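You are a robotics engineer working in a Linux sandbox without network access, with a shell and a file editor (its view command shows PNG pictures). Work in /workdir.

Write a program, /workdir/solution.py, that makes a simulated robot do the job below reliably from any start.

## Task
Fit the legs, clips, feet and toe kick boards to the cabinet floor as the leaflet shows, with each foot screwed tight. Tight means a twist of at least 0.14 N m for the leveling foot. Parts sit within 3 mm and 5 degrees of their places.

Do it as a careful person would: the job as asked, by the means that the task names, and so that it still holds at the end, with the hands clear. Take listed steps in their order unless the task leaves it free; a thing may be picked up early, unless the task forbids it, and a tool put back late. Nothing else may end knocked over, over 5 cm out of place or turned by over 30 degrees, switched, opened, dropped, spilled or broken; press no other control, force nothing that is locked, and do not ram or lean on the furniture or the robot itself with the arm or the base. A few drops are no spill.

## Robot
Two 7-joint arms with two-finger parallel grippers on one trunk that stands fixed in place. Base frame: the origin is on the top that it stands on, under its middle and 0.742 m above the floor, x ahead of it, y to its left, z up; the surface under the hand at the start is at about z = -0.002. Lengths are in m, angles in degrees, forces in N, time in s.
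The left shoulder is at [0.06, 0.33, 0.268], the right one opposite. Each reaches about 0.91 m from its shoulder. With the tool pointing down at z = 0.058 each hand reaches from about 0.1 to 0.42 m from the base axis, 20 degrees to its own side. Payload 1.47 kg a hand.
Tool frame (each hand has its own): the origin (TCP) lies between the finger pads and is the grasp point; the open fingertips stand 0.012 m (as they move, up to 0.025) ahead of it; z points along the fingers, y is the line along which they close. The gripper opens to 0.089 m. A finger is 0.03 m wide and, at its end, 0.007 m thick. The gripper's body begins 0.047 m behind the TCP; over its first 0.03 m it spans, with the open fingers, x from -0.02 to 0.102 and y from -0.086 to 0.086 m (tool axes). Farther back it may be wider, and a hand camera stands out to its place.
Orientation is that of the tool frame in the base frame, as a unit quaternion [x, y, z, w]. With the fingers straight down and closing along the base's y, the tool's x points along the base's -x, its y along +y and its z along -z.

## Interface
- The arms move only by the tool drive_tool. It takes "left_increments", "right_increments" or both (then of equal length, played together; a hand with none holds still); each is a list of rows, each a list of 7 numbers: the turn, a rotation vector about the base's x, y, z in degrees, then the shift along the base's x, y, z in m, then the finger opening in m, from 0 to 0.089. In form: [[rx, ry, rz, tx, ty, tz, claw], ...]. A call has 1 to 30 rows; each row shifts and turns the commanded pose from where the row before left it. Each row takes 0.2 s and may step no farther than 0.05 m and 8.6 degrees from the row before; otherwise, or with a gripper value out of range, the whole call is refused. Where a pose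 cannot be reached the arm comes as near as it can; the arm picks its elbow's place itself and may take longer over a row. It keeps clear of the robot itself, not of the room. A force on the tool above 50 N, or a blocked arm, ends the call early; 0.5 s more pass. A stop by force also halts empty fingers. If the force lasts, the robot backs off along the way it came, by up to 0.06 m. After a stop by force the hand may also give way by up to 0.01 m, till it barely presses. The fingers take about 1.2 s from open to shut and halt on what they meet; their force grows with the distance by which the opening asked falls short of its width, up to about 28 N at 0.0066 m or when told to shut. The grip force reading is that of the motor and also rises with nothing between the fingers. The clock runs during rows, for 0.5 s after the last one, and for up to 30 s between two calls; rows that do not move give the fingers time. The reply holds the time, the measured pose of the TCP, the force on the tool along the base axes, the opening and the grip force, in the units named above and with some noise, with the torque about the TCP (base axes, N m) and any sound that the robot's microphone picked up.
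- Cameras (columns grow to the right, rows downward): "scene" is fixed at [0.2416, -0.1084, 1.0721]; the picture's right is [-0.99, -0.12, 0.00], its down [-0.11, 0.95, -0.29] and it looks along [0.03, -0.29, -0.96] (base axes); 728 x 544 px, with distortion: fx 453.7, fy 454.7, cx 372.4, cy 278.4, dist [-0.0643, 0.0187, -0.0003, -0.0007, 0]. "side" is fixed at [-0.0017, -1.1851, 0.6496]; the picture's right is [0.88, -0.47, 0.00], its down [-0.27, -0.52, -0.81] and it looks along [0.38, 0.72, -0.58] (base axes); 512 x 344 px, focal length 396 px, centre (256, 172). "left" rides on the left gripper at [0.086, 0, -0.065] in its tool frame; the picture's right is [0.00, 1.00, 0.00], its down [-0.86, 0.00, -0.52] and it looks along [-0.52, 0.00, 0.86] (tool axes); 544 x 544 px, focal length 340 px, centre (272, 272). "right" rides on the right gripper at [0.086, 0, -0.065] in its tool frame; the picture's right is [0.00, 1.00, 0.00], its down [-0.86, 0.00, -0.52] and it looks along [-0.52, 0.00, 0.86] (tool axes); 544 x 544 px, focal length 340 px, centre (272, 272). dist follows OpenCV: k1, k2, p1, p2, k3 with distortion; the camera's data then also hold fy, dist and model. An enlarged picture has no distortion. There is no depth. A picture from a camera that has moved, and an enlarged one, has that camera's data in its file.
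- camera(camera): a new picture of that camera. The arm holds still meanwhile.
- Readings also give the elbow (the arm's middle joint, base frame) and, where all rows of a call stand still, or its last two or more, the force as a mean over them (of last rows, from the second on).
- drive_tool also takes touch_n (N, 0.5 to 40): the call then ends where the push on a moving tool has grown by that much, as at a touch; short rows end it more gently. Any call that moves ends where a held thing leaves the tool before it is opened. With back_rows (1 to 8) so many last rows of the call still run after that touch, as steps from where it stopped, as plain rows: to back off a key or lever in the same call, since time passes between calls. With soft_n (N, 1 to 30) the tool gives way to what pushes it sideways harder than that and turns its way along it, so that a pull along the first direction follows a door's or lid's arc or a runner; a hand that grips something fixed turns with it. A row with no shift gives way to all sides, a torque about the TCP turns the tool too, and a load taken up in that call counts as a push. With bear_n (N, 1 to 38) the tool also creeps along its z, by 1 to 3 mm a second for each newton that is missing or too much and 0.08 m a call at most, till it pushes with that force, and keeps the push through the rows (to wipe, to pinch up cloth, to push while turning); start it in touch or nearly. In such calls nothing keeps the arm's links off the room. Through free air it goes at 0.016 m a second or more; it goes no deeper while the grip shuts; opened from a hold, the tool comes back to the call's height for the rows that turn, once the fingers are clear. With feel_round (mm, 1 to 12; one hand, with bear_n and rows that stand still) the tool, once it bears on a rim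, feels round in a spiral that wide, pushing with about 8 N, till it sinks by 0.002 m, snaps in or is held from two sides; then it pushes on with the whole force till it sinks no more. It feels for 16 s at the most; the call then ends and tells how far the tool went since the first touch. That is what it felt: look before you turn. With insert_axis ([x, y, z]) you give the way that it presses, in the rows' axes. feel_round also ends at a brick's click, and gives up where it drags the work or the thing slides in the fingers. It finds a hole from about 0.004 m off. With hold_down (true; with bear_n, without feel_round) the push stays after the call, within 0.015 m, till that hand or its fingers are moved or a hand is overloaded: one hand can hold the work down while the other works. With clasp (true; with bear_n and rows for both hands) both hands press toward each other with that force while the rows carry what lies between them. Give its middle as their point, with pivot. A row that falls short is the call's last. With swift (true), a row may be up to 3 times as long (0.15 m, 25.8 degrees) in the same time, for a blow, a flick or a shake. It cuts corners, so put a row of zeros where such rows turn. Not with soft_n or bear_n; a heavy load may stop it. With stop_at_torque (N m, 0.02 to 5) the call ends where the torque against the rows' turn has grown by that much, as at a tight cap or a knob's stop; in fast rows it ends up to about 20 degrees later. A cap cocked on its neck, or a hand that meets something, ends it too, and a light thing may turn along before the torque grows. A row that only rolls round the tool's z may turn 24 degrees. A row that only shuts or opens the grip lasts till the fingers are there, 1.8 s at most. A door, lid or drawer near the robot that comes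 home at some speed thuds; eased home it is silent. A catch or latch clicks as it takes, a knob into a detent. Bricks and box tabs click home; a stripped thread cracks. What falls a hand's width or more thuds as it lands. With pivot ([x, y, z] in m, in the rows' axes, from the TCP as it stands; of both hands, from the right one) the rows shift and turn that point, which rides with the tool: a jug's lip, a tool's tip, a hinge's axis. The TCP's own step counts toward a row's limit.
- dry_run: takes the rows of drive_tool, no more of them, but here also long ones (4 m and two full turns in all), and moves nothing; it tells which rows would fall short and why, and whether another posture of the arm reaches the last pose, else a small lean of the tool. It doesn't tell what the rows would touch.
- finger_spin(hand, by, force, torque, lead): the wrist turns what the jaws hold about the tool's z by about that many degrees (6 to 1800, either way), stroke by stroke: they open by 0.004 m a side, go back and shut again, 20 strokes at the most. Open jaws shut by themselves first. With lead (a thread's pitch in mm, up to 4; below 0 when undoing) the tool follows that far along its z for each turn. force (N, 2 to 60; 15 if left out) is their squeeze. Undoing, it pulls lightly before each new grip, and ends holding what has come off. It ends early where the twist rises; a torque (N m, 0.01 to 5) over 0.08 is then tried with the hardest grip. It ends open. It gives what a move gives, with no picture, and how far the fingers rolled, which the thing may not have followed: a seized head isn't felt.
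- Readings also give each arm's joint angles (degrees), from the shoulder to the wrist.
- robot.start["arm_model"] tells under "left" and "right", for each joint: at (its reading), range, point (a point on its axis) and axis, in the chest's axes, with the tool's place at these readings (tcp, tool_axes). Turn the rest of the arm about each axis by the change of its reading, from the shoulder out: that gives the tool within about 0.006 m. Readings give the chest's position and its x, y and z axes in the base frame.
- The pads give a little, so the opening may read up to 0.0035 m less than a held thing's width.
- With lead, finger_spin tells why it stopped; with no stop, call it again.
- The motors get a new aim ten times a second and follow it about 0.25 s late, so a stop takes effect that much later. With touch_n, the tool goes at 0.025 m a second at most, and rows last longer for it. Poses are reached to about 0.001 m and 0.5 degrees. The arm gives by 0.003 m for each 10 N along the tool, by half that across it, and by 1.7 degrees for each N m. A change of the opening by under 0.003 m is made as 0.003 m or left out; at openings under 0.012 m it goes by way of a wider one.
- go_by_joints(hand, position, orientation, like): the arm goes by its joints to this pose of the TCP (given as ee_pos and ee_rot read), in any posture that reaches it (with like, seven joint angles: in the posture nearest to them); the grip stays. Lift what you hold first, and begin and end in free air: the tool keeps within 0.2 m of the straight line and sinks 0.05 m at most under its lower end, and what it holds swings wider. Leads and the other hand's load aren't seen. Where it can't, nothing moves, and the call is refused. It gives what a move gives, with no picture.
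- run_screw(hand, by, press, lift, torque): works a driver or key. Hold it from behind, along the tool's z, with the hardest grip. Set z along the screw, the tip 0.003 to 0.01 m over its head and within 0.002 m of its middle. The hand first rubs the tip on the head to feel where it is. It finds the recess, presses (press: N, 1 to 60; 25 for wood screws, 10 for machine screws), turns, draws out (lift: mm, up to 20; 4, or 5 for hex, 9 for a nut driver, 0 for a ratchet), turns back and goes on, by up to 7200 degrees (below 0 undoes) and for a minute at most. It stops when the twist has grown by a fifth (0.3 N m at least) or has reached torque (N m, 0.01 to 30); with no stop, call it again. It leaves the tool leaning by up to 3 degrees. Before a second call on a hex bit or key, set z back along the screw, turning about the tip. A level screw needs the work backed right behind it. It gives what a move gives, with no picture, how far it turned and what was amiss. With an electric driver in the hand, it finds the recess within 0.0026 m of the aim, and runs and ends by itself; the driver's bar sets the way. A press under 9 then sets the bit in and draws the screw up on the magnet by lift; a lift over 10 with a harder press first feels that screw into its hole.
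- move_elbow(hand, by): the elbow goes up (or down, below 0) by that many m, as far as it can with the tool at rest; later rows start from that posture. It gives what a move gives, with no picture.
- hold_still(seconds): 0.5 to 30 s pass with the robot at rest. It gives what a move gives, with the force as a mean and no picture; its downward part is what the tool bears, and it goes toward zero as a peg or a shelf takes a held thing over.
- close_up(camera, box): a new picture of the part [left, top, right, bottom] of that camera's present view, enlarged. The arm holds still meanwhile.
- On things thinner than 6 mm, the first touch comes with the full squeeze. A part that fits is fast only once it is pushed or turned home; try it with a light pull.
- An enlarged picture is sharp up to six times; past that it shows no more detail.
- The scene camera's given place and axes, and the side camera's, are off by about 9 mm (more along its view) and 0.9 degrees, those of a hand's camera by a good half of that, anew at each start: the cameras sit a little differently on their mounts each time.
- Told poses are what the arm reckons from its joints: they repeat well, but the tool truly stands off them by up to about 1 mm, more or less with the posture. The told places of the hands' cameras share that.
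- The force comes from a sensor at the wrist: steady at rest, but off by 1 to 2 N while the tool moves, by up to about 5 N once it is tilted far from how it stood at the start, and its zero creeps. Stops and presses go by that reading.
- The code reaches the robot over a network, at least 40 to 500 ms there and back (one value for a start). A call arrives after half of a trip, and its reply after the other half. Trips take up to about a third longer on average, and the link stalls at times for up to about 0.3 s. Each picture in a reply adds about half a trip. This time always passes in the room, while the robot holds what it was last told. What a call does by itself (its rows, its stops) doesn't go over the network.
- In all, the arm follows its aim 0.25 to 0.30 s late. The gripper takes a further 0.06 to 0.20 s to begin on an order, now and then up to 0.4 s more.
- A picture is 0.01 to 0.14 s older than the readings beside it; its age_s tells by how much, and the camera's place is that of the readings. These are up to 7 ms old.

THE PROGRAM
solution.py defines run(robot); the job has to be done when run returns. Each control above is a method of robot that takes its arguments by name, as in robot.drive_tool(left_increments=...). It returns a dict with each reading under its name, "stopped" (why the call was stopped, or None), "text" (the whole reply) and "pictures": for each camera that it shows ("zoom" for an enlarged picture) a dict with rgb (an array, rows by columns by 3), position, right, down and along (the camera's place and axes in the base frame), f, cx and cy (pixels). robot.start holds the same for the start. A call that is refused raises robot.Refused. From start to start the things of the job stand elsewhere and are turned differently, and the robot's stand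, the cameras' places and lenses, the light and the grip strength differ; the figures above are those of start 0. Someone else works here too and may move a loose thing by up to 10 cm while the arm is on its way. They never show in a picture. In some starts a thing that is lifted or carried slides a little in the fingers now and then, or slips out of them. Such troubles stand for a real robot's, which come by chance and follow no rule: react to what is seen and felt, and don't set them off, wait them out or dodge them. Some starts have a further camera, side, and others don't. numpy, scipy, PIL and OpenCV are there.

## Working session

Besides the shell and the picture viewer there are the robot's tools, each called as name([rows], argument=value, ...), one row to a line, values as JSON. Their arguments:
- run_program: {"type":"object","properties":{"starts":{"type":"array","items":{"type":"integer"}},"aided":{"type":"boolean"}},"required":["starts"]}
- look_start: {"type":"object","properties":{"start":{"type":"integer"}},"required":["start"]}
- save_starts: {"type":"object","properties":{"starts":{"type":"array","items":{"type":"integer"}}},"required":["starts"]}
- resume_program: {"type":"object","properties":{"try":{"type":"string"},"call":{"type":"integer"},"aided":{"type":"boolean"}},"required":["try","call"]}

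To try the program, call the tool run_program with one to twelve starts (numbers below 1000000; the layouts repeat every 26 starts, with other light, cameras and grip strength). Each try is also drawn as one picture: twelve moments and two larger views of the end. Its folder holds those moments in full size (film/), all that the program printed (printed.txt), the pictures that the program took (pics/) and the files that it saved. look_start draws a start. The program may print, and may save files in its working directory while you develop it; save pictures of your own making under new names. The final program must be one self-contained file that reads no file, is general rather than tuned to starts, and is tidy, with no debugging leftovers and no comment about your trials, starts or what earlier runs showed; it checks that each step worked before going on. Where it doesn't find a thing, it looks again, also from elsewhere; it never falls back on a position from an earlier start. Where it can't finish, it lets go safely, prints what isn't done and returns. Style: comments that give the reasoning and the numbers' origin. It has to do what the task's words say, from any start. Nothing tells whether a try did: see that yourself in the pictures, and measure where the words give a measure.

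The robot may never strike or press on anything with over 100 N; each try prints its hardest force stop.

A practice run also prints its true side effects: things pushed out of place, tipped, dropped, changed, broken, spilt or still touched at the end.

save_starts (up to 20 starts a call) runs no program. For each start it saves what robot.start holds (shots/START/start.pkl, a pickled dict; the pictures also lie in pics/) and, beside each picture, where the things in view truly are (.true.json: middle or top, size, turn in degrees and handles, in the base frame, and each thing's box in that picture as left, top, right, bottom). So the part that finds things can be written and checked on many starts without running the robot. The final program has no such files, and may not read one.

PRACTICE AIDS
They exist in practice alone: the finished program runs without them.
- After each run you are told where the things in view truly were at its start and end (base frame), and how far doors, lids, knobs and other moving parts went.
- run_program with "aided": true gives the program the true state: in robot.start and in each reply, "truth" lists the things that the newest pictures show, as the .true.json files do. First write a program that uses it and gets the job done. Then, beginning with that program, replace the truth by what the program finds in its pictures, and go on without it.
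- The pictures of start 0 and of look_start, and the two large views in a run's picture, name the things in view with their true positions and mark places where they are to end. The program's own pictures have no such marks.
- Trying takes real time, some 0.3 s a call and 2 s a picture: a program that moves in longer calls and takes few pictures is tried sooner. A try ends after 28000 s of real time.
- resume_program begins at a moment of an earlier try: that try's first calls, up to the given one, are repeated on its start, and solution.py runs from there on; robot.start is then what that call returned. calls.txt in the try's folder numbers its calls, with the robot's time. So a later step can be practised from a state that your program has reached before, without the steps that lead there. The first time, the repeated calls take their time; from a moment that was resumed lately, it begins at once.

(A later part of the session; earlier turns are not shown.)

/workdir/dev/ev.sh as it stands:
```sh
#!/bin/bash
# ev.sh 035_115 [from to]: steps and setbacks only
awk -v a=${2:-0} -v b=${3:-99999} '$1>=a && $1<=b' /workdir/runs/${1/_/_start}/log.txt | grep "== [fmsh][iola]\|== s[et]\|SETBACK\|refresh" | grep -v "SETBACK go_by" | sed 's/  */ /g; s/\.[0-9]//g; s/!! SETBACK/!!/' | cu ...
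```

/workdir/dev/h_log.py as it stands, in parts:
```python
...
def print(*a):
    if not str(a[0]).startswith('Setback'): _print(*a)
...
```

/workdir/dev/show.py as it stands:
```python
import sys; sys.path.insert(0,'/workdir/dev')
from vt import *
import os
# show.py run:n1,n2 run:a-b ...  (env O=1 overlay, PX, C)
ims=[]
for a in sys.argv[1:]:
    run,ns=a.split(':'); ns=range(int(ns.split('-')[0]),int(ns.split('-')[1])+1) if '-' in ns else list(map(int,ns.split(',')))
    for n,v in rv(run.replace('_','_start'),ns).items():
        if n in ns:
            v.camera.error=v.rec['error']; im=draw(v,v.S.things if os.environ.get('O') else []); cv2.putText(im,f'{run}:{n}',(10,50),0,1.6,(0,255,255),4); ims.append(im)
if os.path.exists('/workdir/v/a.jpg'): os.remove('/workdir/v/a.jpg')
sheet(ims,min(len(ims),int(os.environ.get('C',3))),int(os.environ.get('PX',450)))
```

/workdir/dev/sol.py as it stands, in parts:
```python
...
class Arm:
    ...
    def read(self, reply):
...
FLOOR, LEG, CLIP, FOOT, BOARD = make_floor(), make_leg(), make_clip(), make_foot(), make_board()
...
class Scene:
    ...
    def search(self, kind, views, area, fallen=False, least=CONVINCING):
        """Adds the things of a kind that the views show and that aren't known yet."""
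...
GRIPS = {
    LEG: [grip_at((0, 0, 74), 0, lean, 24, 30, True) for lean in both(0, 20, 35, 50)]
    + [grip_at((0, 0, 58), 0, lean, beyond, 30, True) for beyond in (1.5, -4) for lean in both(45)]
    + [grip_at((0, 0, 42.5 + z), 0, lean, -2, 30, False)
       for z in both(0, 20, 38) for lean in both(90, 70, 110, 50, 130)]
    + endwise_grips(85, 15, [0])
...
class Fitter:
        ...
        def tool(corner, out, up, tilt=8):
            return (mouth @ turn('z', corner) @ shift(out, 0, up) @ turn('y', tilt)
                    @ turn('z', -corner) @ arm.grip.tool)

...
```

```bash
cd /workdir; awk '$1>=572 && $1<=662' runs/061_start395/log.txt | grep -v "confirm" | cut -c1-175 | awk '$1<=599 || $1>=611'; O=1 PX=400 C=4 python3 dev/show.py 061_395:574-612
```

```text
 572 1117.4 == hand_over right board[256.4 -591.5 25.7|7.1 t73.2] g102 
 573 1120.4    l d1(0.0 0.0 0.0 0.0)  [27.3 701.6 361.5|94.9 t0.1] F 0.2 0.4 0.2 T0.00 w44.8 
 574 1121.6    r d1(0.0 0.0 0.0 0.0)  [450.8 -348.3 238.8|95.4 t0.2] F -0.5 0.3 0.2 T-0.01 w39.7 
 575 1124.3    r go  [364.9 -566.6 195.0|-37.0 t19.8] F -1.7 -0.7 -0.6 T-0.10 w39.7 
 576 1127.0    r go  [157.7 -687.4 147.3|-172.9 t37.9] F -2.3 -1.9 -1.6 T-0.23 w39.7 
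 579 1133.3    r d21(0.2 -7.4 61.4 -79.8) to5 [149.5 -626.2 67.4|-172.9 t37.9] F -2.6 -2.4 -1.6 T-0.26 w39.7 
 581 1135.8    r d9(0.1 -2.4 24.4 -30.6) to5 [146.9 -601.2 36.9|-172.9 t38.4] F -2.4 -1.8 -1.9 T-0.23 w39.7 
 582 1137.2    r d1(0.0 0.0 0.0 0.0)  [146.6 -602.1 38.2|-173.0 t39.1] F -2.3 -1.9 1.4 T-0.51 w20.0 
 583 1139.4    r d8(0.0 0.0 0.0 140.0)  [146.0 -601.2 177.3|-172.7 t38.2] F -2.7 -2.0 -4.1 T-0.28 w12.0 
 584 1142.4    r go  [327.4 -167.1 366.4|-38.1 t59.4] F -2.0 -1.3 -4.8 T-0.14 w12.5 
 585 1145.3    r go  [439.3 -48.7 392.6|-0.2 t89.8] F -2.9 -3.5 -5.3 T-0.42 w12.5 
 587 1148.6    l go  [342.6 434.3 326.5|141.9 t46.9] F 0.3 0.3 0.7 T-0.03 w44.8 
 588 1150.8    l go  [329.7 130.2 392.6|180.0 t90.0] F -0.3 0.3 0.5 T0.06 w44.8 
 590 1151.9   hold m0.37 slid 140.8 step 34.6 36.0 51.8 31.1 true-est 139.6 35.1 27.2 tilt 97
 591 1158.3    l d28(-31.4 55.6 -44.0 -36.0) to5 [384.9 85.9 357.0|148.6 t89.9] F 0.1 0.1 0.5 T0.01 w44.8 
 592 1159.7    l d1(0.0 0.0 0.0 0.0)  [384.9 86.0 356.8|148.6 t89.9] F 0.0 0.2 0.4 T0.05 w0.0 
 592 1159.7 !! SETBACK the fingers shut to 0 mm on a board
 593 1160.9    l d1(0.0 0.0 0.0 0.0)  [384.9 86.0 356.8|148.6 t89.9] F 0.0 0.3 0.5 T0.05 w16.0 
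 593 1160.9 == set_down right [195.0 -109.0 -0.1|-90.0 t90.0]
 594 1164.1    l go  [298.7 391.6 401.7|84.6 t53.4] F 0.3 0.2 0.5 T-0.02 w16.0 
 595 1166.5    l go  [29.1 701.1 361.8|94.9 t0.3] F -0.1 0.4 0.4 T0.01 w16.0 
 597 1171.3    r go  [297.6 74.3 395.9|105.8 t35.9] F 4.6 -9.1 0.7 T-0.66 w17.3 STOP stopped (right hand): the force on the tool passed its limit
 597 1171.3 !! SETBACK stopped (right hand): the force on the tool passed its limit at 64 N (the readings are from after the stop); the commanded pose is now the measured one
 597 1171.3 == set_down right [195.0 -109.0 -0.1|-90.0 t90.0]
 598 1173.8    r go  [291.0 14.2 252.0|116.1 t36.3] F 0.0 -0.5 0.8 T-0.05 w0.0 STOP stopped (right hand): the held thing left the tool; the comm heard: thud
 598 1173.8 !! SETBACK a board slipped out of the fingers
 599 1175.7    r d1(0.0 0.0 0.0 0.0)  [291.3 15.4 250.7|116.1 t36.4] F -0.1 -0.5 0.7 T-0.04 w16.0 
 611 1189.1   refresh 4 views; gone board stand[333.6 -144.5 -6.1|1.9 t0.0] new board[241.4 -93.2 16.8|-90.0 t82.0] board stand[300.8 -101.5 -6.1|42.3 t0.0]
 611 1189.1 == hand_over right board[241.4 -93.2 16.8|-90.0 t82.0] g72 
 612 1201.4    l d1(0.0 0.0 0.0 0.0)  [26.7 701.4 361.1|95.1 t0.3] F 0.3 0.3 0.2 T0.01 w44.8 
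 613 1202.5    r d1(0.0 0.0 0.0 0.0)  [292.0 -130.7 291.4|-89.9 t20.2] F -1.5 -0.7 -1.0 T-0.08 w25.9 
 614 1204.3    r go  [198.1 -1.7 180.1|0.6 t8.4] F 0.0 0.3 -0.2 T0.00 w25.9 
 617 1210.5    r d22(-0.0 -0.7 0.1 -107.1) to5 [198.2 -1.8 72.7|0.2 t8.2] F -0.2 0.3 -0.3 T-0.01 w25.9 
 619 1213.0    r d8(0.1 -0.7 -0.4 -32.6) to5 [197.5 -2.9 39.3|0.4 t8.2] F -0.3 0.4 0.0 T-0.01 w25.9 
 620 1214.4    r d1(0.0 0.0 0.0 0.0)  [197.5 -2.9 39.3|0.4 t8.2] F -0.3 0.5 0.2 T-0.02 w9.9 
 621 1216.5    r d8(0.0 0.0 0.0 140.0)  [197.7 -2.8 179.9|0.3 t8.2] F -0.3 0.7 -2.4 T-0.01 w9.9 
 622 1218.3    r go  [420.4 -21.9 263.3|-90.0 t44.8] F -2.8 -1.9 -4.3 T-0.30 w10.4 
 624 1221.8    l go  [375.2 510.4 361.3|-44.3 t21.8] F 0.2 0.3 0.1 T-0.02 w44.8 
 625 1224.1    l go  [329.6 97.1 336.9|180.0 t44.8] F 0.3 0.2 0.6 T-0.02 w44.8 
 627 1225.2   hold m0.44 slid 0.0 step 0.0 -0.0 0.0 -0.0 true-est -0.9 -2.7 -4.6 tilt 48
 628 1229.8    l d19(-0.0 -0.1 -64.0 -64.1) to5 [329.7 34.2 273.3|180.0 t45.4] F 0.3 0.1 0.2 T-0.02 w44.8 
 629 1231.4    l d1(0.0 0.0 0.0 0.0)  [329.4 33.8 273.0|179.8 t45.5] F -0.4 0.8 0.6 T-0.11 w12.0 
 630 1232.5    r d1(0.0 0.0 0.0 0.0)  [420.1 -22.4 263.5|-90.1 t45.1] F -2.8 -2.0 -2.2 T-0.29 w26.4 
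 631 1234.7    r d8(0.0 0.2 -63.7 63.6)  [420.2 -86.4 327.0|-90.1 t45.1] F -2.8 -1.9 -2.4 T-0.30 w26.4 
 632 1237.3    r go  [415.2 -508.6 332.7|-85.7 t23.8] F -1.2 -0.3 -0.9 T-0.04 w26.4 
 633 1239.8    r go  [28.4 -701.8 361.6|-94.6 t0.1] F -0.7 0.4 -0.1 T0.00 w26.4 
 635 1244.2    l go  [282.9 -4.0 310.5|-67.4 t25.4] F -0.1 0.3 -1.7 T0.01 w12.0 
 636 1247.4    l go  [174.7 -54.4 227.5|45.0 t0.1] F -0.1 0.5 -2.4 T0.02 w12.0 
 638 1248.4   hold m0.61 slid 16.3 step 3.4 -0.6 7.3 -3.5 true-est -2.8 -2.7 2.3 tilt 3
 639 1250.4    l go  [171.3 -59.1 233.9|45.1 t3.1] F -0.1 0.8 -1.9 T0.01 w12.0 
 641 1251.4   hold m0.61 slid 0.1 step 0.1 0.0 -0.0 0.0 true-est -2.0 -2.9 2.2 tilt 0
 641 1251.4 == set_down left [175.1 -54.1 -6.1|45.0 t0.0]
 642 1252.5    l go  [171.2 -59.0 234.4|45.1 t3.1] F -0.1 0.4 -1.8 T0.01 w12.0 
 644 1259.8    l d28(-0.1 -0.2 -0.1 -139.9) to4 [171.1 -59.1 94.2|45.1 t3.7] F 0.3 0.2 -1.9 T0.00 w12.0 
 645 1262.2    l d16(-0.1 -0.1 -0.0 -22.7) to2.5 [170.9 -59.0 84.8|44.9 t3.6] F 0.1 0.4 -1.1 T0.00 w12.0 STOP stopped in row 9 (left hand): the force on the tool changed 
 646 1263.6    l d1(0.0 0.0 0.0 0.0)  [170.8 -59.1 84.9|44.9 t3.6] F -0.1 0.5 0.4 T0.01 w27.5 
 647 1265.4    l d6(0.1 0.2 -0.0 149.6)  [170.3 -58.9 234.5|45.1 t3.8] F -0.1 0.4 -0.1 T0.00 w27.5 
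 647 1265.4 == fit_part right board[175.1 -54.1 -6.1|45.0 t0.0] g0 [0.0 101.3 18.0|180.0 t0.0]
 648 1268.5    l go  [449.1 399.4 299.1|69.9 t2.3] F 0.1 0.3 0.5 T0.01 w27.5 
 649 1271.4    l go  [28.8 701.5 361.4|95.1 t0.2] F 0.0 0.5 0.2 T0.01 w27.5 
 651 1275.6    r go  [390.3 -412.7 292.2|-25.1 t0.1] F -0.6 0.1 0.0 T0.00 w26.4 
 652 1278.1    r go  [174.8 -54.6 219.3|45.0 t0.2] F -0.2 0.0 -0.2 T0.00 w26.4 
 655 1284.1    r d21(0.2 -1.4 -2.1 -100.5) to5 [173.4 -56.9 119.3|45.4 t0.2] F -0.2 0.4 -0.4 T0.00 w26.4 
 657 1287.4    r d9(-0.3 0.3 0.3 -39.8) to5 [173.5 -55.8 79.2|44.9 t0.3] F -0.5 -0.1 0.4 T0.00 w26.4 
 658 1288.8    r d1(0.0 0.0 0.0 0.0)  [173.5 -55.9 79.1|44.9 t0.3] F -0.1 -0.1 0.4 T0.03 w12.0 
 659 1290.9    r d8(0.0 0.0 0.0 140.0)  [172.8 -56.0 219.5|44.9 t0.0] F -0.5 -0.1 -2.3 T0.00 w12.0 
 660 1293.3    r go  [249.3 -368.0 240.6|-84.7 t0.1] F -0.6 -0.1 -2.1 T0.00 w12.0 
 662 1294.4   hold m0.59 slid 1.2 step -0.8 -0.0 0.7 -0.1 true-est -0.2 0.6 0.6 tilt 0
 662 1294.4 !! SETBACK a cabinet floor is not where it was
 662 1294.4 == set_down right [97.2 -609.0 -6.1|90.0 t0.0]
```

View /workdir/v/a.jpg

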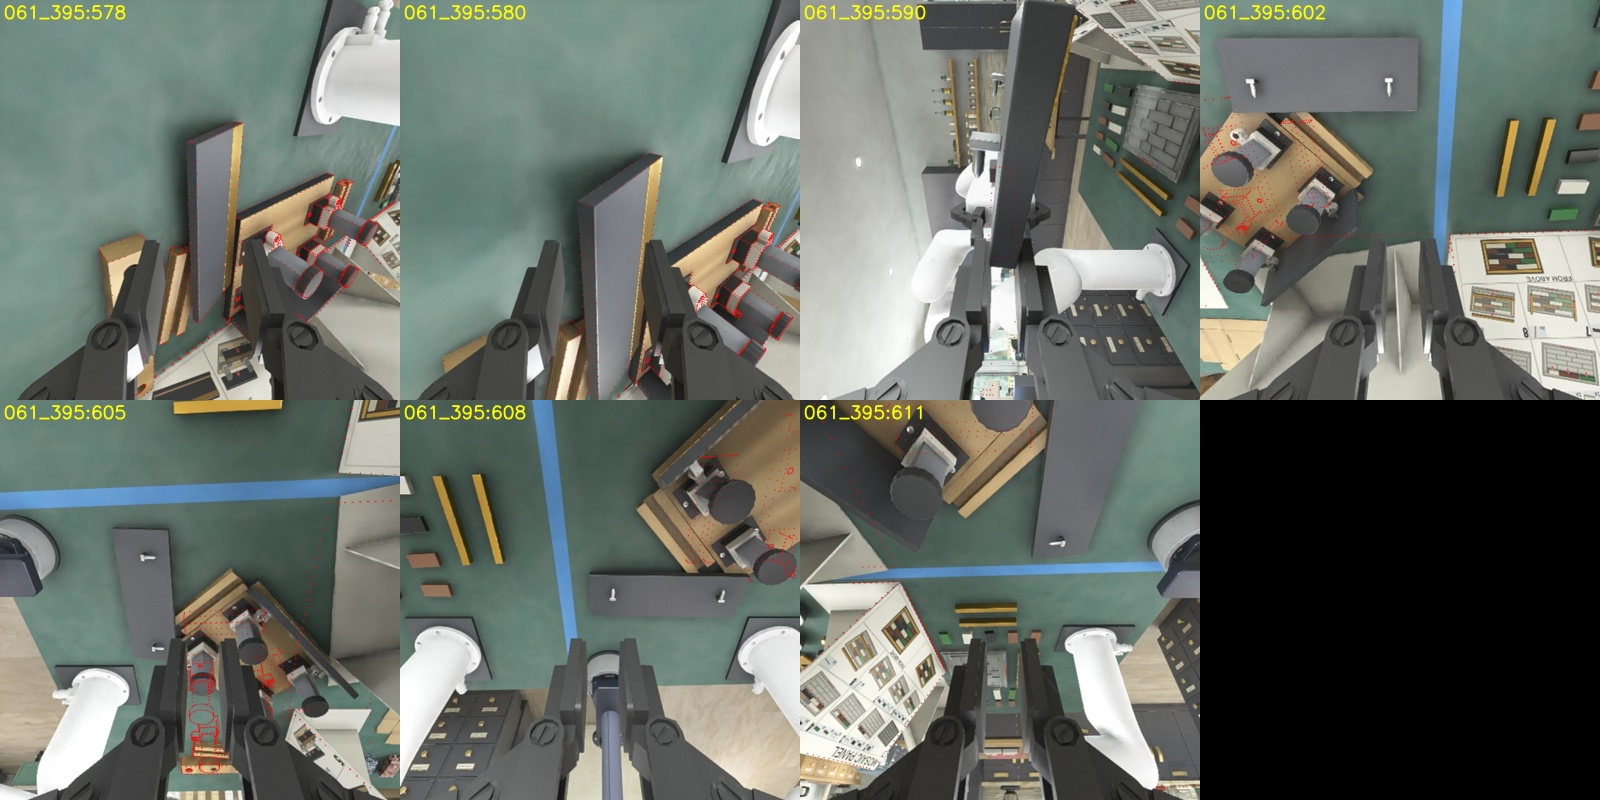

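```bash
cd /workdir; cat > dev/t_tmp.py <<'E'
import sys; sys.path.insert(0,'/workdir/dev')
from vt import *
import re
G=GRIPS[BOARD]; print(len(G),[(i,type(g).__name__[0],g.width,int(g.tool[0,3]),g.fits) for i,g in enumerate(G) if i>=72])
for f in sorted(glob.glob('/workdir/runs/0[4-6]*/log.txt')):
    L=open(f).read().split('\n')
    for i,l in enumerate(L):
        m=re.search(r'== (fit_part|move_aside|hand_over) \w+ board(\[.*?\]) g(\d+)',l)
        if m and (int(m[3])>=24):
            out=[]
            for k in L[i+1:i+60]:
                if ' hold m' in k: out.append(' '.join(k.split()[3:6]))
                if 'SETBACK' in k and 'go_by' not in k: out.append(k.split('SETBACK')[1][:40]); break
                if re.search(r'== (fit_part|move_aside|hand_over|set_)',k): break
            g=G[min(int(m[3]),len(G)-1)]
            print(f.split('/')[-2][:3]+'_'+f.split('/')[-2][9:],l.split()[0],m[1][:4],m[2].split()[-1],'g'+m[3],type(g).__name__[0],g.width,'x%.0f'%g.tool[0,3],out[:3])
E
python3 dev/t_tmp.py
```

```text
116 [(72, 'G', 10, -90, False), (73, 'G', 10, -90, False), (74, 'G', 10, 90, False), (75, 'G', 10, 90, False), (76, 'G', 10, -90, False), (77, 'G', 10, -90, False), (78, 'G', 10, 90, False), (79, 'G', 10, 90, False), (80, 'G', 10, -90, False), (81, 'G', 10, -90, False), (82, 'G', 10, 90, False), (83, 'G', 10, 90, False), (84, 'G', 10, -90, False), (85, 'G', 10, -90, False), (86, 'G', 10, 90, False), (87, 'G', 10, 90, False), (88, 'E', 12, 0, True), (89, 'E', 12, 40, True), (90, 'E', 12, -40, True), (91, 'E', 12, 70, True), (92, 'E', 12, -70, True), (93, 'E', 12, 110, True), (94, 'E', 12, -110, True), (95, 'E', 12, 0, True), (96, 'E', 12, 40, True), (97, 'E', 12, -40, True), (98, 'E', 12, 70, True), (99, 'E', 12, -70, True), (100, 'E', 12, 110, True), (101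, 'E', 12, -110, True), (102, 'E', 12, -109, False), (103, 'E', 12, 110, False), (104, 'E', 12, -69, False), (105, 'E', 12, 70, False), (106, 'E', 12, -39, False), (107, 'E', 12, 40, False), (108, 'E', 12, 0, False), (109, 'E', 12, -109, False), (110, 'E', 12, 110, False), (111, 'E', 12, -69, False), (112, 'E', 12, 70, False), (113, 'E', 12, -39, False), (114, 'E', 12, 40, False), (115, 'E', 12, 0, False)]
040_116 12 move t52.5] g80 G 10 x-90 ['m0.57 slid 3.1']
042_217 12 hand t73.2] g140 E 12 x0 [' it is not clear how the board lies in t']
043_229 743 hand t89.8] g72 G 10 x-90 [' a board is not where it was']
043_229 760 hand t89.8] g72 G 10 x-90 ['m0.46 slid 6.9', 'm0.45 slid 0.2']
050_309 600 hand t77.3] g130 E 12 x0 ['m0.42 slid 0.2', 'm0.49 slid 19.3', 'm0.49 slid 0.3']
050_309 687 hand t89.9] g72 G 10 x-90 ['m0.51 slid 6.9', 'm0.63 slid 14.7', 'm0.63 slid 0.1']
050_311 598 hand t89.9] g72 G 10 x-90 ['m0.48 slid 18.8', 'm0.59 slid 0.1']
050_311 688 hand t89.7] g72 G 10 x-90 ['m0.41 slid 0.0', 'm0.51 slid 0.1']
050_312 564 hand t82.3] g73 G 10 x-90 ['m0.52 slid 6.2', 'm0.48 slid 0.1']
050_312 625 hand t89.8] g72 G 10 x-90 ['m0.49 slid 5.8', 'm0.43 slid 0.1']
050_312 687 hand t89.7] g72 G 10 x-90 ['m0.48 slid 9.0', 'm0.52 slid 0.1']
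050_313 633 fit_ t83.1] g88 E 12 x0 [' the hand met something on its way down']
050_313 652 fit_ t83.1] g88 E 12 x0 [' the hand met something on its way down']
050_313 672 fit_ t83.1] g89 E 12 x40 [' the hand met something on its way down']
050_313 691 fit_ t83.1] g89 E 12 x40 [' the hand met something on its way down']
050_313 711 fit_ t83.1] g90 E 12 x-40 [' the hand met something on its way down']
050_313 732 fit_ t79.7] g90 E 12 x-40 [' the hand met something on its way down']
050_313 752 fit_ t79.7] g91 E 12 x70 [' the hand met something on its way down']
050_314 699 fit_ t72.1] g105 E 12 x70 [' the fingers shut to 0 mm on a board']
050_314 819 hand t66.7] g72 G 10 x-90 [' a board is not where it was']
050_315 814 fit_ t85.4] g102 E 12 x-110 [' a board is not where it was']
050_316 782 hand t88.7] g138 E 12 x0 [' a board is not where it was']
050_316 800 hand t73.2] g77 G 10 x-90 [' a board is not where it was']
050_317 572 hand t78.3] g72 G 10 x-90 ['m0.42 slid 0.0', 'm0.43 slid 0.1']
050_317 656 hand t89.4] g72 G 10 x-90 ['m0.44 slid 0.1', 'm0.60 slid 15.8', 'm0.60 slid 0.1']
051_310 13 hand t87.9] g103 E 12 x110 ['m0.60 slid 27.1', 'm0.45 slid 0.3']
052_308 594 hand t73.2] g111 E 12 x-70 ['m0.41 slid 0.1', 'm0.55 slid 5.4', 'm0.55 slid 0.2']
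052_313 604 fit_ t90.0] g90 E 12 x-40 ['m0.43 slid 6.1', 'm0.42 slid 0.1', 'm0.44 slid 0.1']
052_314 650 hand t87.1] g103 E 12 x110 ['m0.49 slid 7.2', 'm0.52 slid 11.1', 'm0.37 slid 0.0']
052_314 739 hand t90.0] g74 G 10 x90 [' a board slipped out of the fingers']
052_314 764 hand t89.6] g72 G 10 x-90 ['m0.36 slid 0.1', 'm0.66 slid 17.8', 'm0.65 slid 0.1']
052_314 830 hand t73.2] g103 E 12 x110 ['m0.63 slid 5.8', 'm0.60 slid 2.8']
052_316 621 hand t84.7] g102 E 12 x-110 ['m0.51 slid 0.2', ' there is no place to put a board down']
052_318 653 hand t83.6] g72 G 10 x-90 ['m0.50 slid 9.5', 'm0.33 slid 22.0', 'm0.34 slid 0.1']
052_318 718 hand t89.6] g72 G 10 x-90 ['m0.41 slid 0.0', 'm0.35 slid 22.0', 'm0.39 slid 0.2']
052_319 596 hand t78.2] g72 G 10 x-90 ['m0.43 slid 0.1', 'm0.46 slid 0.1']
052_320 569 hand t88.1] g103 E 12 x110 ['m0.64 slid 22.3', 'm0.52 slid 0.0']
052_320 648 hand t77.6] g72 G 10 x-90 ['m0.44 slid 3.8', 'm0.43 slid 0.1']
052_321 766 hand t83.3] g73 G 10 x-90 ['m0.52 slid 9.2', 'm0.60 slid 9.8', ' the hand has no room at the board']
052_321 852 hand t90.0] g80 G 10 x-90 ['m0.51 slid 0.0', 'm0.43 slid 0.0']
052_322 640 hand t80.1] g72 G 10 x-90 ['m0.44 slid 0.1', 'm0.47 slid 0.0']
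053_331 665 fit_ t0.0] g27 G 12 x50 [' the right arm has no clear way']
058_363 747 hand t89.9] g103 E 12 x110 ['m0.50 slid 0.2', 'm0.59 slid 15.6', 'm0.58 slid 0.1']
058_365 723 hand t89.2] g103 E 12 x110 ['m0.55 slid 39.7', 'm0.48 slid 0.2']
058_366 769 hand t70.7] g72 G 10 x-90 ['m0.36 slid 0.0', 'm0.61 slid 16.2', ' the hand has no room at the board']
058_368 699 hand t83.8] g73 G 10 x-90 ['m0.57 slid 3.4', 'm0.65 slid 8.7', 'm0.65 slid 0.2']
058_369 761 hand t73.2] g103 E 12 x110 ['m0.65 slid 8.3', 'm0.59 slid 5.4', 'm0.57 slid 0.2']
058_372 710 hand t76.8] g72 G 10 x-90 ['m0.40 slid 0.0', 'm0.60 slid 12.3', 'm0.60 slid 0.0']
059_382 766 hand t0.0] g106 E 12 x-40 [' a board is not where it was']
061_395 572 hand t73.2] g102 E 12 x-110 ['m0.37 slid 140.8', ' the fingers shut to 0 mm on a board']
061_395 611 hand t82.0] g72 G 10 x-90 ['m0.44 slid 0.0', 'm0.61 slid 16.3', 'm0.61 slid 0.1']
061_397 715 hand t89.8] g72 G 10 x-90 ['m0.51 slid 5.6', 'm0.46 slid 0.0']
061_398 674 hand t76.4] g83 G 10 x90 ['m0.51 slid 2.4', 'm0.52 slid 0.0']
061_399 783 hand t88.2] g73 G 10 x-90 ['m0.51 slid 3.1', 'm0.51 slid 0.1']
061_402 669 hand t81.7] g83 G 10 x90 ['m0.36 slid 20.7', ' the fingers shut to 0 mm on a board']
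061_402 714 hand t90.0] g72 G 10 x-90 ['m0.40 slid 0.0', 'm0.66 slid 14.2', 'm0.67 slid 0.0']
```

```bash
cd /workdir; for s in 061_395:572 058_369:761 058_365:723 052_314:830 061_402:669; do r=${s%:*}; n=${s#*:}; echo $s; awk -v a=$n '$1>=a+7 && $1<=a+21' runs/${r/_/_start}/log.txt | grep -v "confirm" | cut -c1-135; done; ls runs/061_start395/film
```

```text
061_395:572
 579 1133.3    r d21(0.2 -7.4 61.4 -79.8) to5 [149.5 -626.2 67.4|-172.9 t37.9] F -2.6 -2.4 -1.6 T-0.26 w39.7 
 581 1135.8    r d9(0.1 -2.4 24.4 -30.6) to5 [146.9 -601.2 36.9|-172.9 t38.4] F -2.4 -1.8 -1.9 T-0.23 w39.7 
 582 1137.2    r d1(0.0 0.0 0.0 0.0)  [146.6 -602.1 38.2|-173.0 t39.1] F -2.3 -1.9 1.4 T-0.51 w20.0 
 583 1139.4    r d8(0.0 0.0 0.0 140.0)  [146.0 -601.2 177.3|-172.7 t38.2] F -2.7 -2.0 -4.1 T-0.28 w12.0 
 584 1142.4    r go  [327.4 -167.1 366.4|-38.1 t59.4] F -2.0 -1.3 -4.8 T-0.14 w12.5 
 585 1145.3    r go  [439.3 -48.7 392.6|-0.2 t89.8] F -2.9 -3.5 -5.3 T-0.42 w12.5 
 587 1148.6    l go  [342.6 434.3 326.5|141.9 t46.9] F 0.3 0.3 0.7 T-0.03 w44.8 
 588 1150.8    l go  [329.7 130.2 392.6|180.0 t90.0] F -0.3 0.3 0.5 T0.06 w44.8 
 590 1151.9   hold m0.37 slid 140.8 step 34.6 36.0 51.8 31.1 true-est 139.6 35.1 27.2 tilt 97
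 591 1158.3    l d28(-31.4 55.6 -44.0 -36.0) to5 [384.9 85.9 357.0|148.6 t89.9] F 0.1 0.1 0.5 T0.01 w44.8 
 592 1159.7    l d1(0.0 0.0 0.0 0.0)  [384.9 86.0 356.8|148.6 t89.9] F 0.0 0.2 0.4 T0.05 w0.0 
 592 1159.7 !! SETBACK the fingers shut to 0 mm on a board
 593 1160.9    l d1(0.0 0.0 0.0 0.0)  [384.9 86.0 356.8|148.6 t89.9] F 0.0 0.3 0.5 T0.05 w16.0 
 593 1160.9 == set_down right [195.0 -109.0 -0.1|-90.0 t90.0]
058_369:761
 769 1579.6    r d21(0.3 -2.7 63.7 -79.9) to5 [303.6 -48.6 67.5|-178.8 t38.1] F 0.3 0.7 0.2 T-0.03 w39.7 
 771 1582.5    r d9(0.0 -0.5 24.2 -31.0) to5 [303.0 -25.0 36.6|-178.7 t38.1] F 0.4 0.9 0.5 T-0.02 w39.7 
 772 1584.1    r d1(0.0 0.0 0.0 0.0)  [302.7 -24.7 38.8|-178.5 t39.0] F -1.3 -1.0 4.8 T0.05 w20.8 
 773 1586.4    r d8(0.0 0.0 0.0 140.0)  [302.5 -24.9 176.3|-178.7 t37.6] F 0.4 0.7 -1.9 T-0.02 w12.2 
 774 1589.5    r go  [440.3 -48.9 348.0|-179.8 t89.8] F 0.4 1.0 -1.5 T-0.01 w12.2 
 776 1592.7    l go  [358.2 463.7 313.1|38.2 t45.4] F -0.9 -0.1 -0.1 T0.08 w44.5 
 777 1594.8    l go  [329.7 130.0 347.7|0.1 t89.7] F -0.7 0.3 0.1 T0.09 w44.5 
 779 1596.0   hold m0.65 slid 8.3 step -1.8 -0.2 6.3 0.7 true-est 0.2 2.3 -1.1 tilt 91
 780 1600.7    l d17(0.7 1.2 -84.2 -0.4) to5 [331.6 45.6 346.1|0.6 t89.8] F -1.1 0.3 -0.4 T0.15 w44.5 
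 781 1602.6    l d1(0.0 0.0 0.0 0.0)  [331.6 45.8 345.9|0.6 t89.8] F -1.0 0.2 -0.2 T0.13 w12.2 
 782 1603.9    r d1(0.0 0.0 0.0 0.0)  [440.2 -48.9 347.8|-179.8 t89.9] F 0.5 0.9 0.5 T-0.01 w28.5 
058_365:723
 731 1415.1    r d9(-0.0 -2.8 22.1 -27.9) to5 [474.6 -373.0 37.1|-171.1 t38.2] F -0.5 0.1 -0.1 T-0.05 w40.0 
 732 1416.5    r d1(0.0 0.0 0.0 0.0)  [475.7 -374.2 39.4|-171.1 t38.5] F 0.4 -1.5 5.0 T-0.02 w24.4 
 733 1418.8    r d8(0.0 0.0 0.0 140.0)  [474.6 -372.8 177.2|-171.2 t37.6] F -0.2 0.3 -1.6 T-0.04 w12.0 
 734 1420.2    r go  [493.3 -309.2 217.6|-162.7 t47.8] F -0.1 0.2 -2.1 T-0.04 w12.0 
 735 1422.3    r go  [439.8 -48.2 347.0|-179.8 t89.8] F -0.6 0.0 -1.4 T-0.14 w12.0 
 737 1425.3    l go  [358.1 463.8 314.3|38.3 t45.4] F 0.3 0.3 -0.1 T-0.07 w46.1 
 738 1427.2    l go  [329.6 130.4 347.7|-0.2 t89.8] F 0.6 0.3 -0.1 T-0.10 w46.1 
 740 1428.3   hold m0.55 slid 39.7 step -2.8 -0.2 22.8 -7.1 true-est -0.6 -3.9 -1.9 tilt 92
 741 1432.1    l d15(-7.0 7.7 -67.4 -0.4) to5 [337.4 62.3 346.8|-7.1 t89.9] F 0.9 0.5 -0.7 T-0.15 w46.1 
 742 1433.7    l d1(0.0 0.0 0.0 0.0)  [337.3 62.4 346.0|-7.2 t90.0] F 0.5 0.4 -0.6 T-0.10 w12.0 
 743 1434.9    r d1(0.0 0.0 0.0 0.0)  [439.8 -48.4 347.6|180.0 t89.9] F -0.7 0.2 0.4 T-0.15 w27.6 
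 744 1437.1    r d8(0.0 0.0 -90.0 0.1)  [440.1 -138.5 347.4|179.8 t89.9] F -0.6 0.4 0.9 T-0.14 w27.6 
052_314:830
 838 1788.3    r d9(-0.1 -23.0 2.8 -29.8) to5 [130.3 4.9 39.1|-94.3 t38.0] F -0.3 0.5 0.1 T0.06 w40.0 
 839 1789.9    r d1(0.0 0.0 0.0 0.0)  [131.4 4.9 41.0|-94.1 t38.7] F 2.0 -1.4 4.9 T0.11 w22.0 
 840 1792.3    r d8(0.0 0.0 0.0 140.0)  [130.6 4.2 179.9|-94.2 t37.9] F -0.2 0.5 -2.2 T0.05 w12.0 
 841 1795.5    r go  [439.9 -48.7 347.4|179.9 t89.6] F 0.1 0.5 -2.1 T0.02 w12.0 
 843 1799.7    l go  [358.0 464.3 313.6|38.4 t45.6] F -0.4 -0.2 0.2 T-0.01 w44.4 
 844 1801.8    l go  [329.5 130.4 347.2|0.2 t89.9] F 0.6 -1.1 -0.5 T-0.19 w44.4 
 846 1803.1   hold m0.63 slid 5.8 step -0.0 -0.1 4.0 0.8 
 847 1808.1    l d18(0.8 -0.6 -86.4 -0.5) to5 [329.4 45.1 346.4|1.1 t89.8] F 0.5 -1.2 -0.6 T-0.17 w44.4 
 848 1809.9    l d1(0.0 0.0 0.0 0.0)  [329.3 45.2 345.9|1.0 t89.8] F 0.6 -1.0 -0.6 T-0.16 w12.0 
 849 1811.3    r d1(0.0 0.0 0.0 0.0)  [440.0 -48.5 347.1|-179.9 t89.8] F 0.0 0.1 0.3 T0.01 w27.6 
 850 1813.7    r d8(0.0 0.1 -90.0 -0.3)  [440.3 -139.1 346.8|-180.0 t89.8] F 0.2 0.4 0.0 T0.04 w27.6 
 851 1816.9    r go  [384.9 -477.1 295.8|-138.6 t45.4] F 0.7 0.5 0.0 T0.06 w27.6 
061_402:669
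 676 1633.9    r d23(0.0 1.2 0.5 -110.6) to5 [163.0 -444.2 79.7|174.5 t16.9] F -0.2 0.4 0.2 T0.03 w26.0 
 678 1637.1    r d7(0.1 -0.9 -0.0 -30.5) to5 [162.3 -444.5 48.9|174.5 t16.9] F -0.4 0.6 0.2 T0.03 w26.0 
 679 1638.9    r d1(0.0 0.0 0.0 0.0)  [162.2 -444.4 48.9|174.5 t16.8] F 0.0 0.3 -0.1 T0.02 w10.0 
 680 1641.6    r d8(0.0 0.0 0.0 140.0)  [161.7 -444.0 189.1|174.6 t16.6] F -0.2 0.3 -1.8 T0.02 w11.2 
 681 1650.4    r go  [247.7 -126.9 347.9|-60.1 t39.5] F 0.1 0.4 -2.1 T-0.01 w11.2 
 682 1654.9    r go  [240.1 -17.4 273.4|89.3 t54.8] F -0.4 0.4 -2.0 T-0.04 w11.2 
 684 1659.2    l go  [369.8 473.1 318.3|132.2 t31.4] F -0.2 -0.1 0.5 T0.01 w44.0 
 685 1661.9    l go  [329.7 116.6 309.4|179.9 t59.8] F 0.0 -0.3 0.7 T-0.01 w44.0 
 687 1663.4   hold m0.36 slid 20.7 step 10.2 -0.3 -5.4 12.0 true-est -7.7 21.3 -36.8 tilt 89
 688 1669.1    l d19(-0.1 -0.2 -81.2 -26.7) to5 [329.6 35.7 282.3|180.0 t48.5] F 0.1 -0.1 0.6 T0.00 w44.0 
 689 1670.9    l d1(0.0 0.0 0.0 0.0)  [329.7 35.8 282.5|180.0 t48.5] F -0.1 0.0 0.7 T0.01 w0.0 
 689 1670.9 !! SETBACK the fingers shut to 0 mm on a board
 690 1672.5    l d1(0.0 0.0 0.0 0.0)  [329.7 35.8 282.5|180.0 t48.5] F -0.2 -0.1 0.7 T0.02 w16.0 
 690 1672.5 == set_down right [280.0 10.5 5.4|0.0 t90.0]
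00_0s.png
01_39s.png
02_90s.png
03_161s.png
04_237s.png
05_331s.png
06_510s.png
07_709s.png
08_877s.png
09_1025s.png
10_1265s.png
11_1471s.png
```

```bash
cd /workdir; bash dev/ev.sh 061_396 | tail -32; echo; bash dev/ev.sh 061_403 | tail -24; cat dev/t_stuck.py
```

```text
108 refresh 4 views; gone new leg[425 -333 29|-20 t89]
108 == move_aside right leg[425 -333 29|-20 t89] g11 [360 -44 11|90 t90]
119 !! FORCED DROP leg [432 -268 170|-90 t89]
121 !! a leg slipped out of the fingers
134 refresh 4 views; gone new
184 refresh 19 views; gone new leg[501 -292 22|-175 t87]
184 == fit_part right leg[144 -58 -3|27 t0] g0 [-90 -52 21|0 t0]
198 == set_in right [431 -397 17|94 t0]
204 == fit_part right leg[94 -130 -3|26 t0] g0 [-90 52 21|0 t0]
219 == set_in right [327 -406 17|94 t0]
225 == move_aside right leg[85 -236 -3|34 t0] g71 [180 -41 -3|0 t0]
236 == set_down right [180 -41 -3|0 t0]
242 == fit_part right leg[180 -41 -3|180 t0] g0 [90 -52 21|0 t0]
255 == set_in right [416 -218 17|94 t0]
262 !! no leg can be found and reached
274 refresh 4 views; gone new
324 refresh 19 views; gone new
338 refresh 4 views; gone new leg[495 -208 19|-113 t83]
358 == move_aside right leg[497 -292 29|66 t83] g60 [259 -41 11|45 t90]
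361 !! a leg is not where it was
374 refresh 4 views; gone leg[497 -292 29|66 t83] new leg[501 -291 22|-176 t88]
377 !! no leg can be found and reached
389 refresh 4 views; gone new
439 refresh 19 views; gone new
453 refresh 4 views; gone new
467 refresh 4 views; gone new
467 !! no leg can be found and reached
482 refresh 4 views; gone new
530 refresh 19 views; gone new
544 refresh 4 views; gone new
558 refresh 4 views; gone new
558 !! no leg can be found and reached

164 == set_in right [298 -86 17|95 t0]
170 == fit_part right clip[90 -566 -3|-4 t0] g0 [-90 -52 39|-90 t0]
185 == set_in right [419 -254 35|5 t0]
193 == fit_part right clip[229 -665 -3|-111 t0] g0 [-90 52 39|90 t0]
207 == set_in right [316 -264 35|-174 t0]
215 == fit_part right clip[489 -574 -3|-74 t0] g0 [90 -52 39|-90 t0]
230 == set_in right [401 -75 35|5 t0]
238 == fit_part right clip[408 -567 -3|-177 t0] g0 [90 52 39|90 t0]
248 !! FORCED DROP clip [391 -312 160|-28 t5]
250 !! a clip slipped out of the fingers
263 refresh 4 views; gone new
313 refresh 19 views; gone new clip[66 397 16|89 t90]
313 !! no clip can be found and reached
325 refresh 4 views; gone new clip[392 -311 23|-64 t85]
325 == move_aside right clip[392 -311 23|-64 t85] g122 [119 -117 16|0 t90]
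329 !! a clip is not where it was
341 refresh 4 views; gone clip[392 -311 23|-64 t85] new
391 refresh 19 views; gone new clip[415 -324 16|114 t90]
391 == move_aside right clip[415 -324 16|114 t90] g122 [119 -117 16|0 t90]
396 !! a clip is not where it was
409 refresh 4 views; gone clip[416 -326 16|114 t90] new
459 refresh 19 views; gone new clip[414 -323 16|114 t90]
459 == move_aside right clip[414 -323 16|114 t90] g122 [119 -117 16|0 t90]
464 !! a clip is not where it was
import sys; sys.path.insert(0,'/workdir/dev')
from t_plan import *
def restore(run,n=None):
    S,M,P=setup(run); V=pickle.load(open(f'/workdir/runs/{run}/views.pkl','rb')); r=V[-1] if n is None else next(v for v in V if v['n']>=n)
    S.things=[Thing(KK[a],p) for a,p,s in r['things']]; S.floor=S.things[0]
    for t,(a,p,s),h in zip(S.things,r['things'],r['home']):
        t.home=h
        if s: t.seat=min(SEATS[t.kind],key=lambda q:norm((S.floor.pose@q)[:2,3]-p[:2,3]))
    return S,M,P
def why(S,M,P,t):
    k=t.kind; R=[]
    for i,g in enumerate(GRIPS[k]):
        for sp in np.arange(0,360,360/k.spins):
            T=t.pose@turn('z',sp)@g.tool; b=g.balls(); c=apply(T[None],b[:,:3])
            if abs(T[2,1])>.14 or T[2,2]>-.5: continue
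            a1=clearance(c,b[:,3],COLUMNS)[0]-SELF_ROOM; a2=clearance(c,b[:,3],S.obstacles(t))[0]-HAND_ROOM
            o=min((o for o in S.things if o is not t),key=lambda o:clearance(c,b[:,3],o.blocks())[0])
            rr=[max(M.room(a,p,b,S.obstacles(t))) if len(p:=a.postures(T)) else -99 for a in M.arms] if min(a1,a2)>-15 else [-99,-99]
            R.append((max(rr),i,sp,a1,a2,rr,o.kind.name))
    for r in sorted(R,reverse=True)[:6]: g=GRIPS[k][r[1]]; print('g%d spin %d col %.1f blocks %.1f'%r[1:5],r[6],np.round(r[5],1),'fits',g.fits,'w',g.width,g.tool[:3,3],g.tool[:3,2])
    print([(a.name,[i for i,q in enumerate(GRIPS[k]) if q is g]) for a,g in P.takes(t,t.pose,GRIPS[k])])
    for f in P.direct,P.detour,P.towing,P.clearing:
        t0=time.time(); p=f(t); print(f.__name__,'%.0fs'%(time.time()-t0),p and (p.thing.kind.name,p.arm.name,p.goal[:3,3],p.goal[2,:3]))
if __name__=='__main__':
    S,M,P=restore(sys.argv[1],int(sys.argv[4]) if len(sys.argv)>4 else None); x,y=map(int,sys.argv[2:4])
    why(S,M,P,min(S.things[1:],key=lambda t:norm(t.middle()[:2]-[x,y])))
```

```bash
cd /workdir; bash dev/ev.sh 061_394 540 | tail -30; echo; bash dev/ev.sh 061_400 540| tail -28
```

```text
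540 == finish right foot[377 -275 93|87 t0] g0 [90 -52 86|0 t0]
605 == fit_part right foot[322 -674 1|-91 t51] g0 [90 52 86|0 t0]
619 == set_in right [274 -270 83|-92 t0]
624 == finish right foot[274 -270 96|87 t0] g0 [90 52 86|0 t0]
669 == fit_part right board[169 -60 -0|72 t0] g0 [0 -101 18|0 t0]
683 == set_in right [422 -367 15|87 t0]
691 == fit_part right board[309 -553 2|-14 t0] g2 [0 101 18|180 t0]
700 !! FORCED DROP board [281 -488 161|-38 t9]
702 !! a board slipped out of the fingers
715 refresh 4 views; gone board stand[309 -553 -2|165 t0] new board[182 -517 3|-24 t51] board stand[314 -599 -2|174 t0]
715 !! no board can be found and reached
727 refresh 4 views; gone new board[183 -518 3|-24 t51]
727 !! no board can be found and reached
739 refresh 4 views; gone new board[183 -517 3|-24 t51]
739 !! no board can be found and reached
751 refresh 4 views; gone new
807 refresh 21 views; gone new board[183 -517 3|-24 t51]
807 !! no board can be found and reached

554 == fit_part right foot[185 -671 -9|11 t0] g0 [-90 52 86|0 t0]
567 == set_in right [227 -295 76|-3 t0]
572 == finish right foot[227 -295 88|86 t0] g0 [-90 52 86|0 t0]
628 == fit_part right foot[247 -595 -9|11 t0] g0 [90 -52 86|0 t0]
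641 == set_in right [343 -122 76|86 t0]
646 == finish right foot[343 -123 86|86 t0] g0 [90 -52 86|0 t0]
690 == fit_part right foot[398 -498 -4|11 t0] g0 [90 52 86|0 t0]
703 == set_in right [240 -115 76|86 t0]
708 == finish right foot[240 -116 86|86 t0] g0 [90 52 86|0 t0]
751 == fit_part right board[307 -415 -3|-11 t0] g0 [0 -101 18|0 t0]
761 !! FORCED DROP board [382 -261 150|68 t0]
763 !! a board slipped out of the fingers
776 refresh 4 views; gone new board[401 -232 -3|85 t71]
776 == fit_part right board[216 9 -4|174 t0] g0 [0 -101 18|0 t0]
790 == set_in right [386 -215 8|86 t0]
797 !! no board can be found and reached
809 refresh 4 views; gone new board[401 -232 -3|85 t72]
809 !! no board can be found and reached
821 refresh 4 views; gone new board[401 -231 -3|85 t73]
821 !! no board can be found and reached
833 refresh 4 views; gone new board[401 -232 -3|85 t72]
833 !! no board can be found and reached
845 refresh 4 views; gone new board[401 -231 -3|85 t73]
845 !! no board can be found and reached
```

```bash
cd /workdir; O=1 PX=400 C=4 python3 dev/show.py 061_396:362-375 061_403:314-326 061_394:703-716 061_400:764-777
```

```text
(no output)
```

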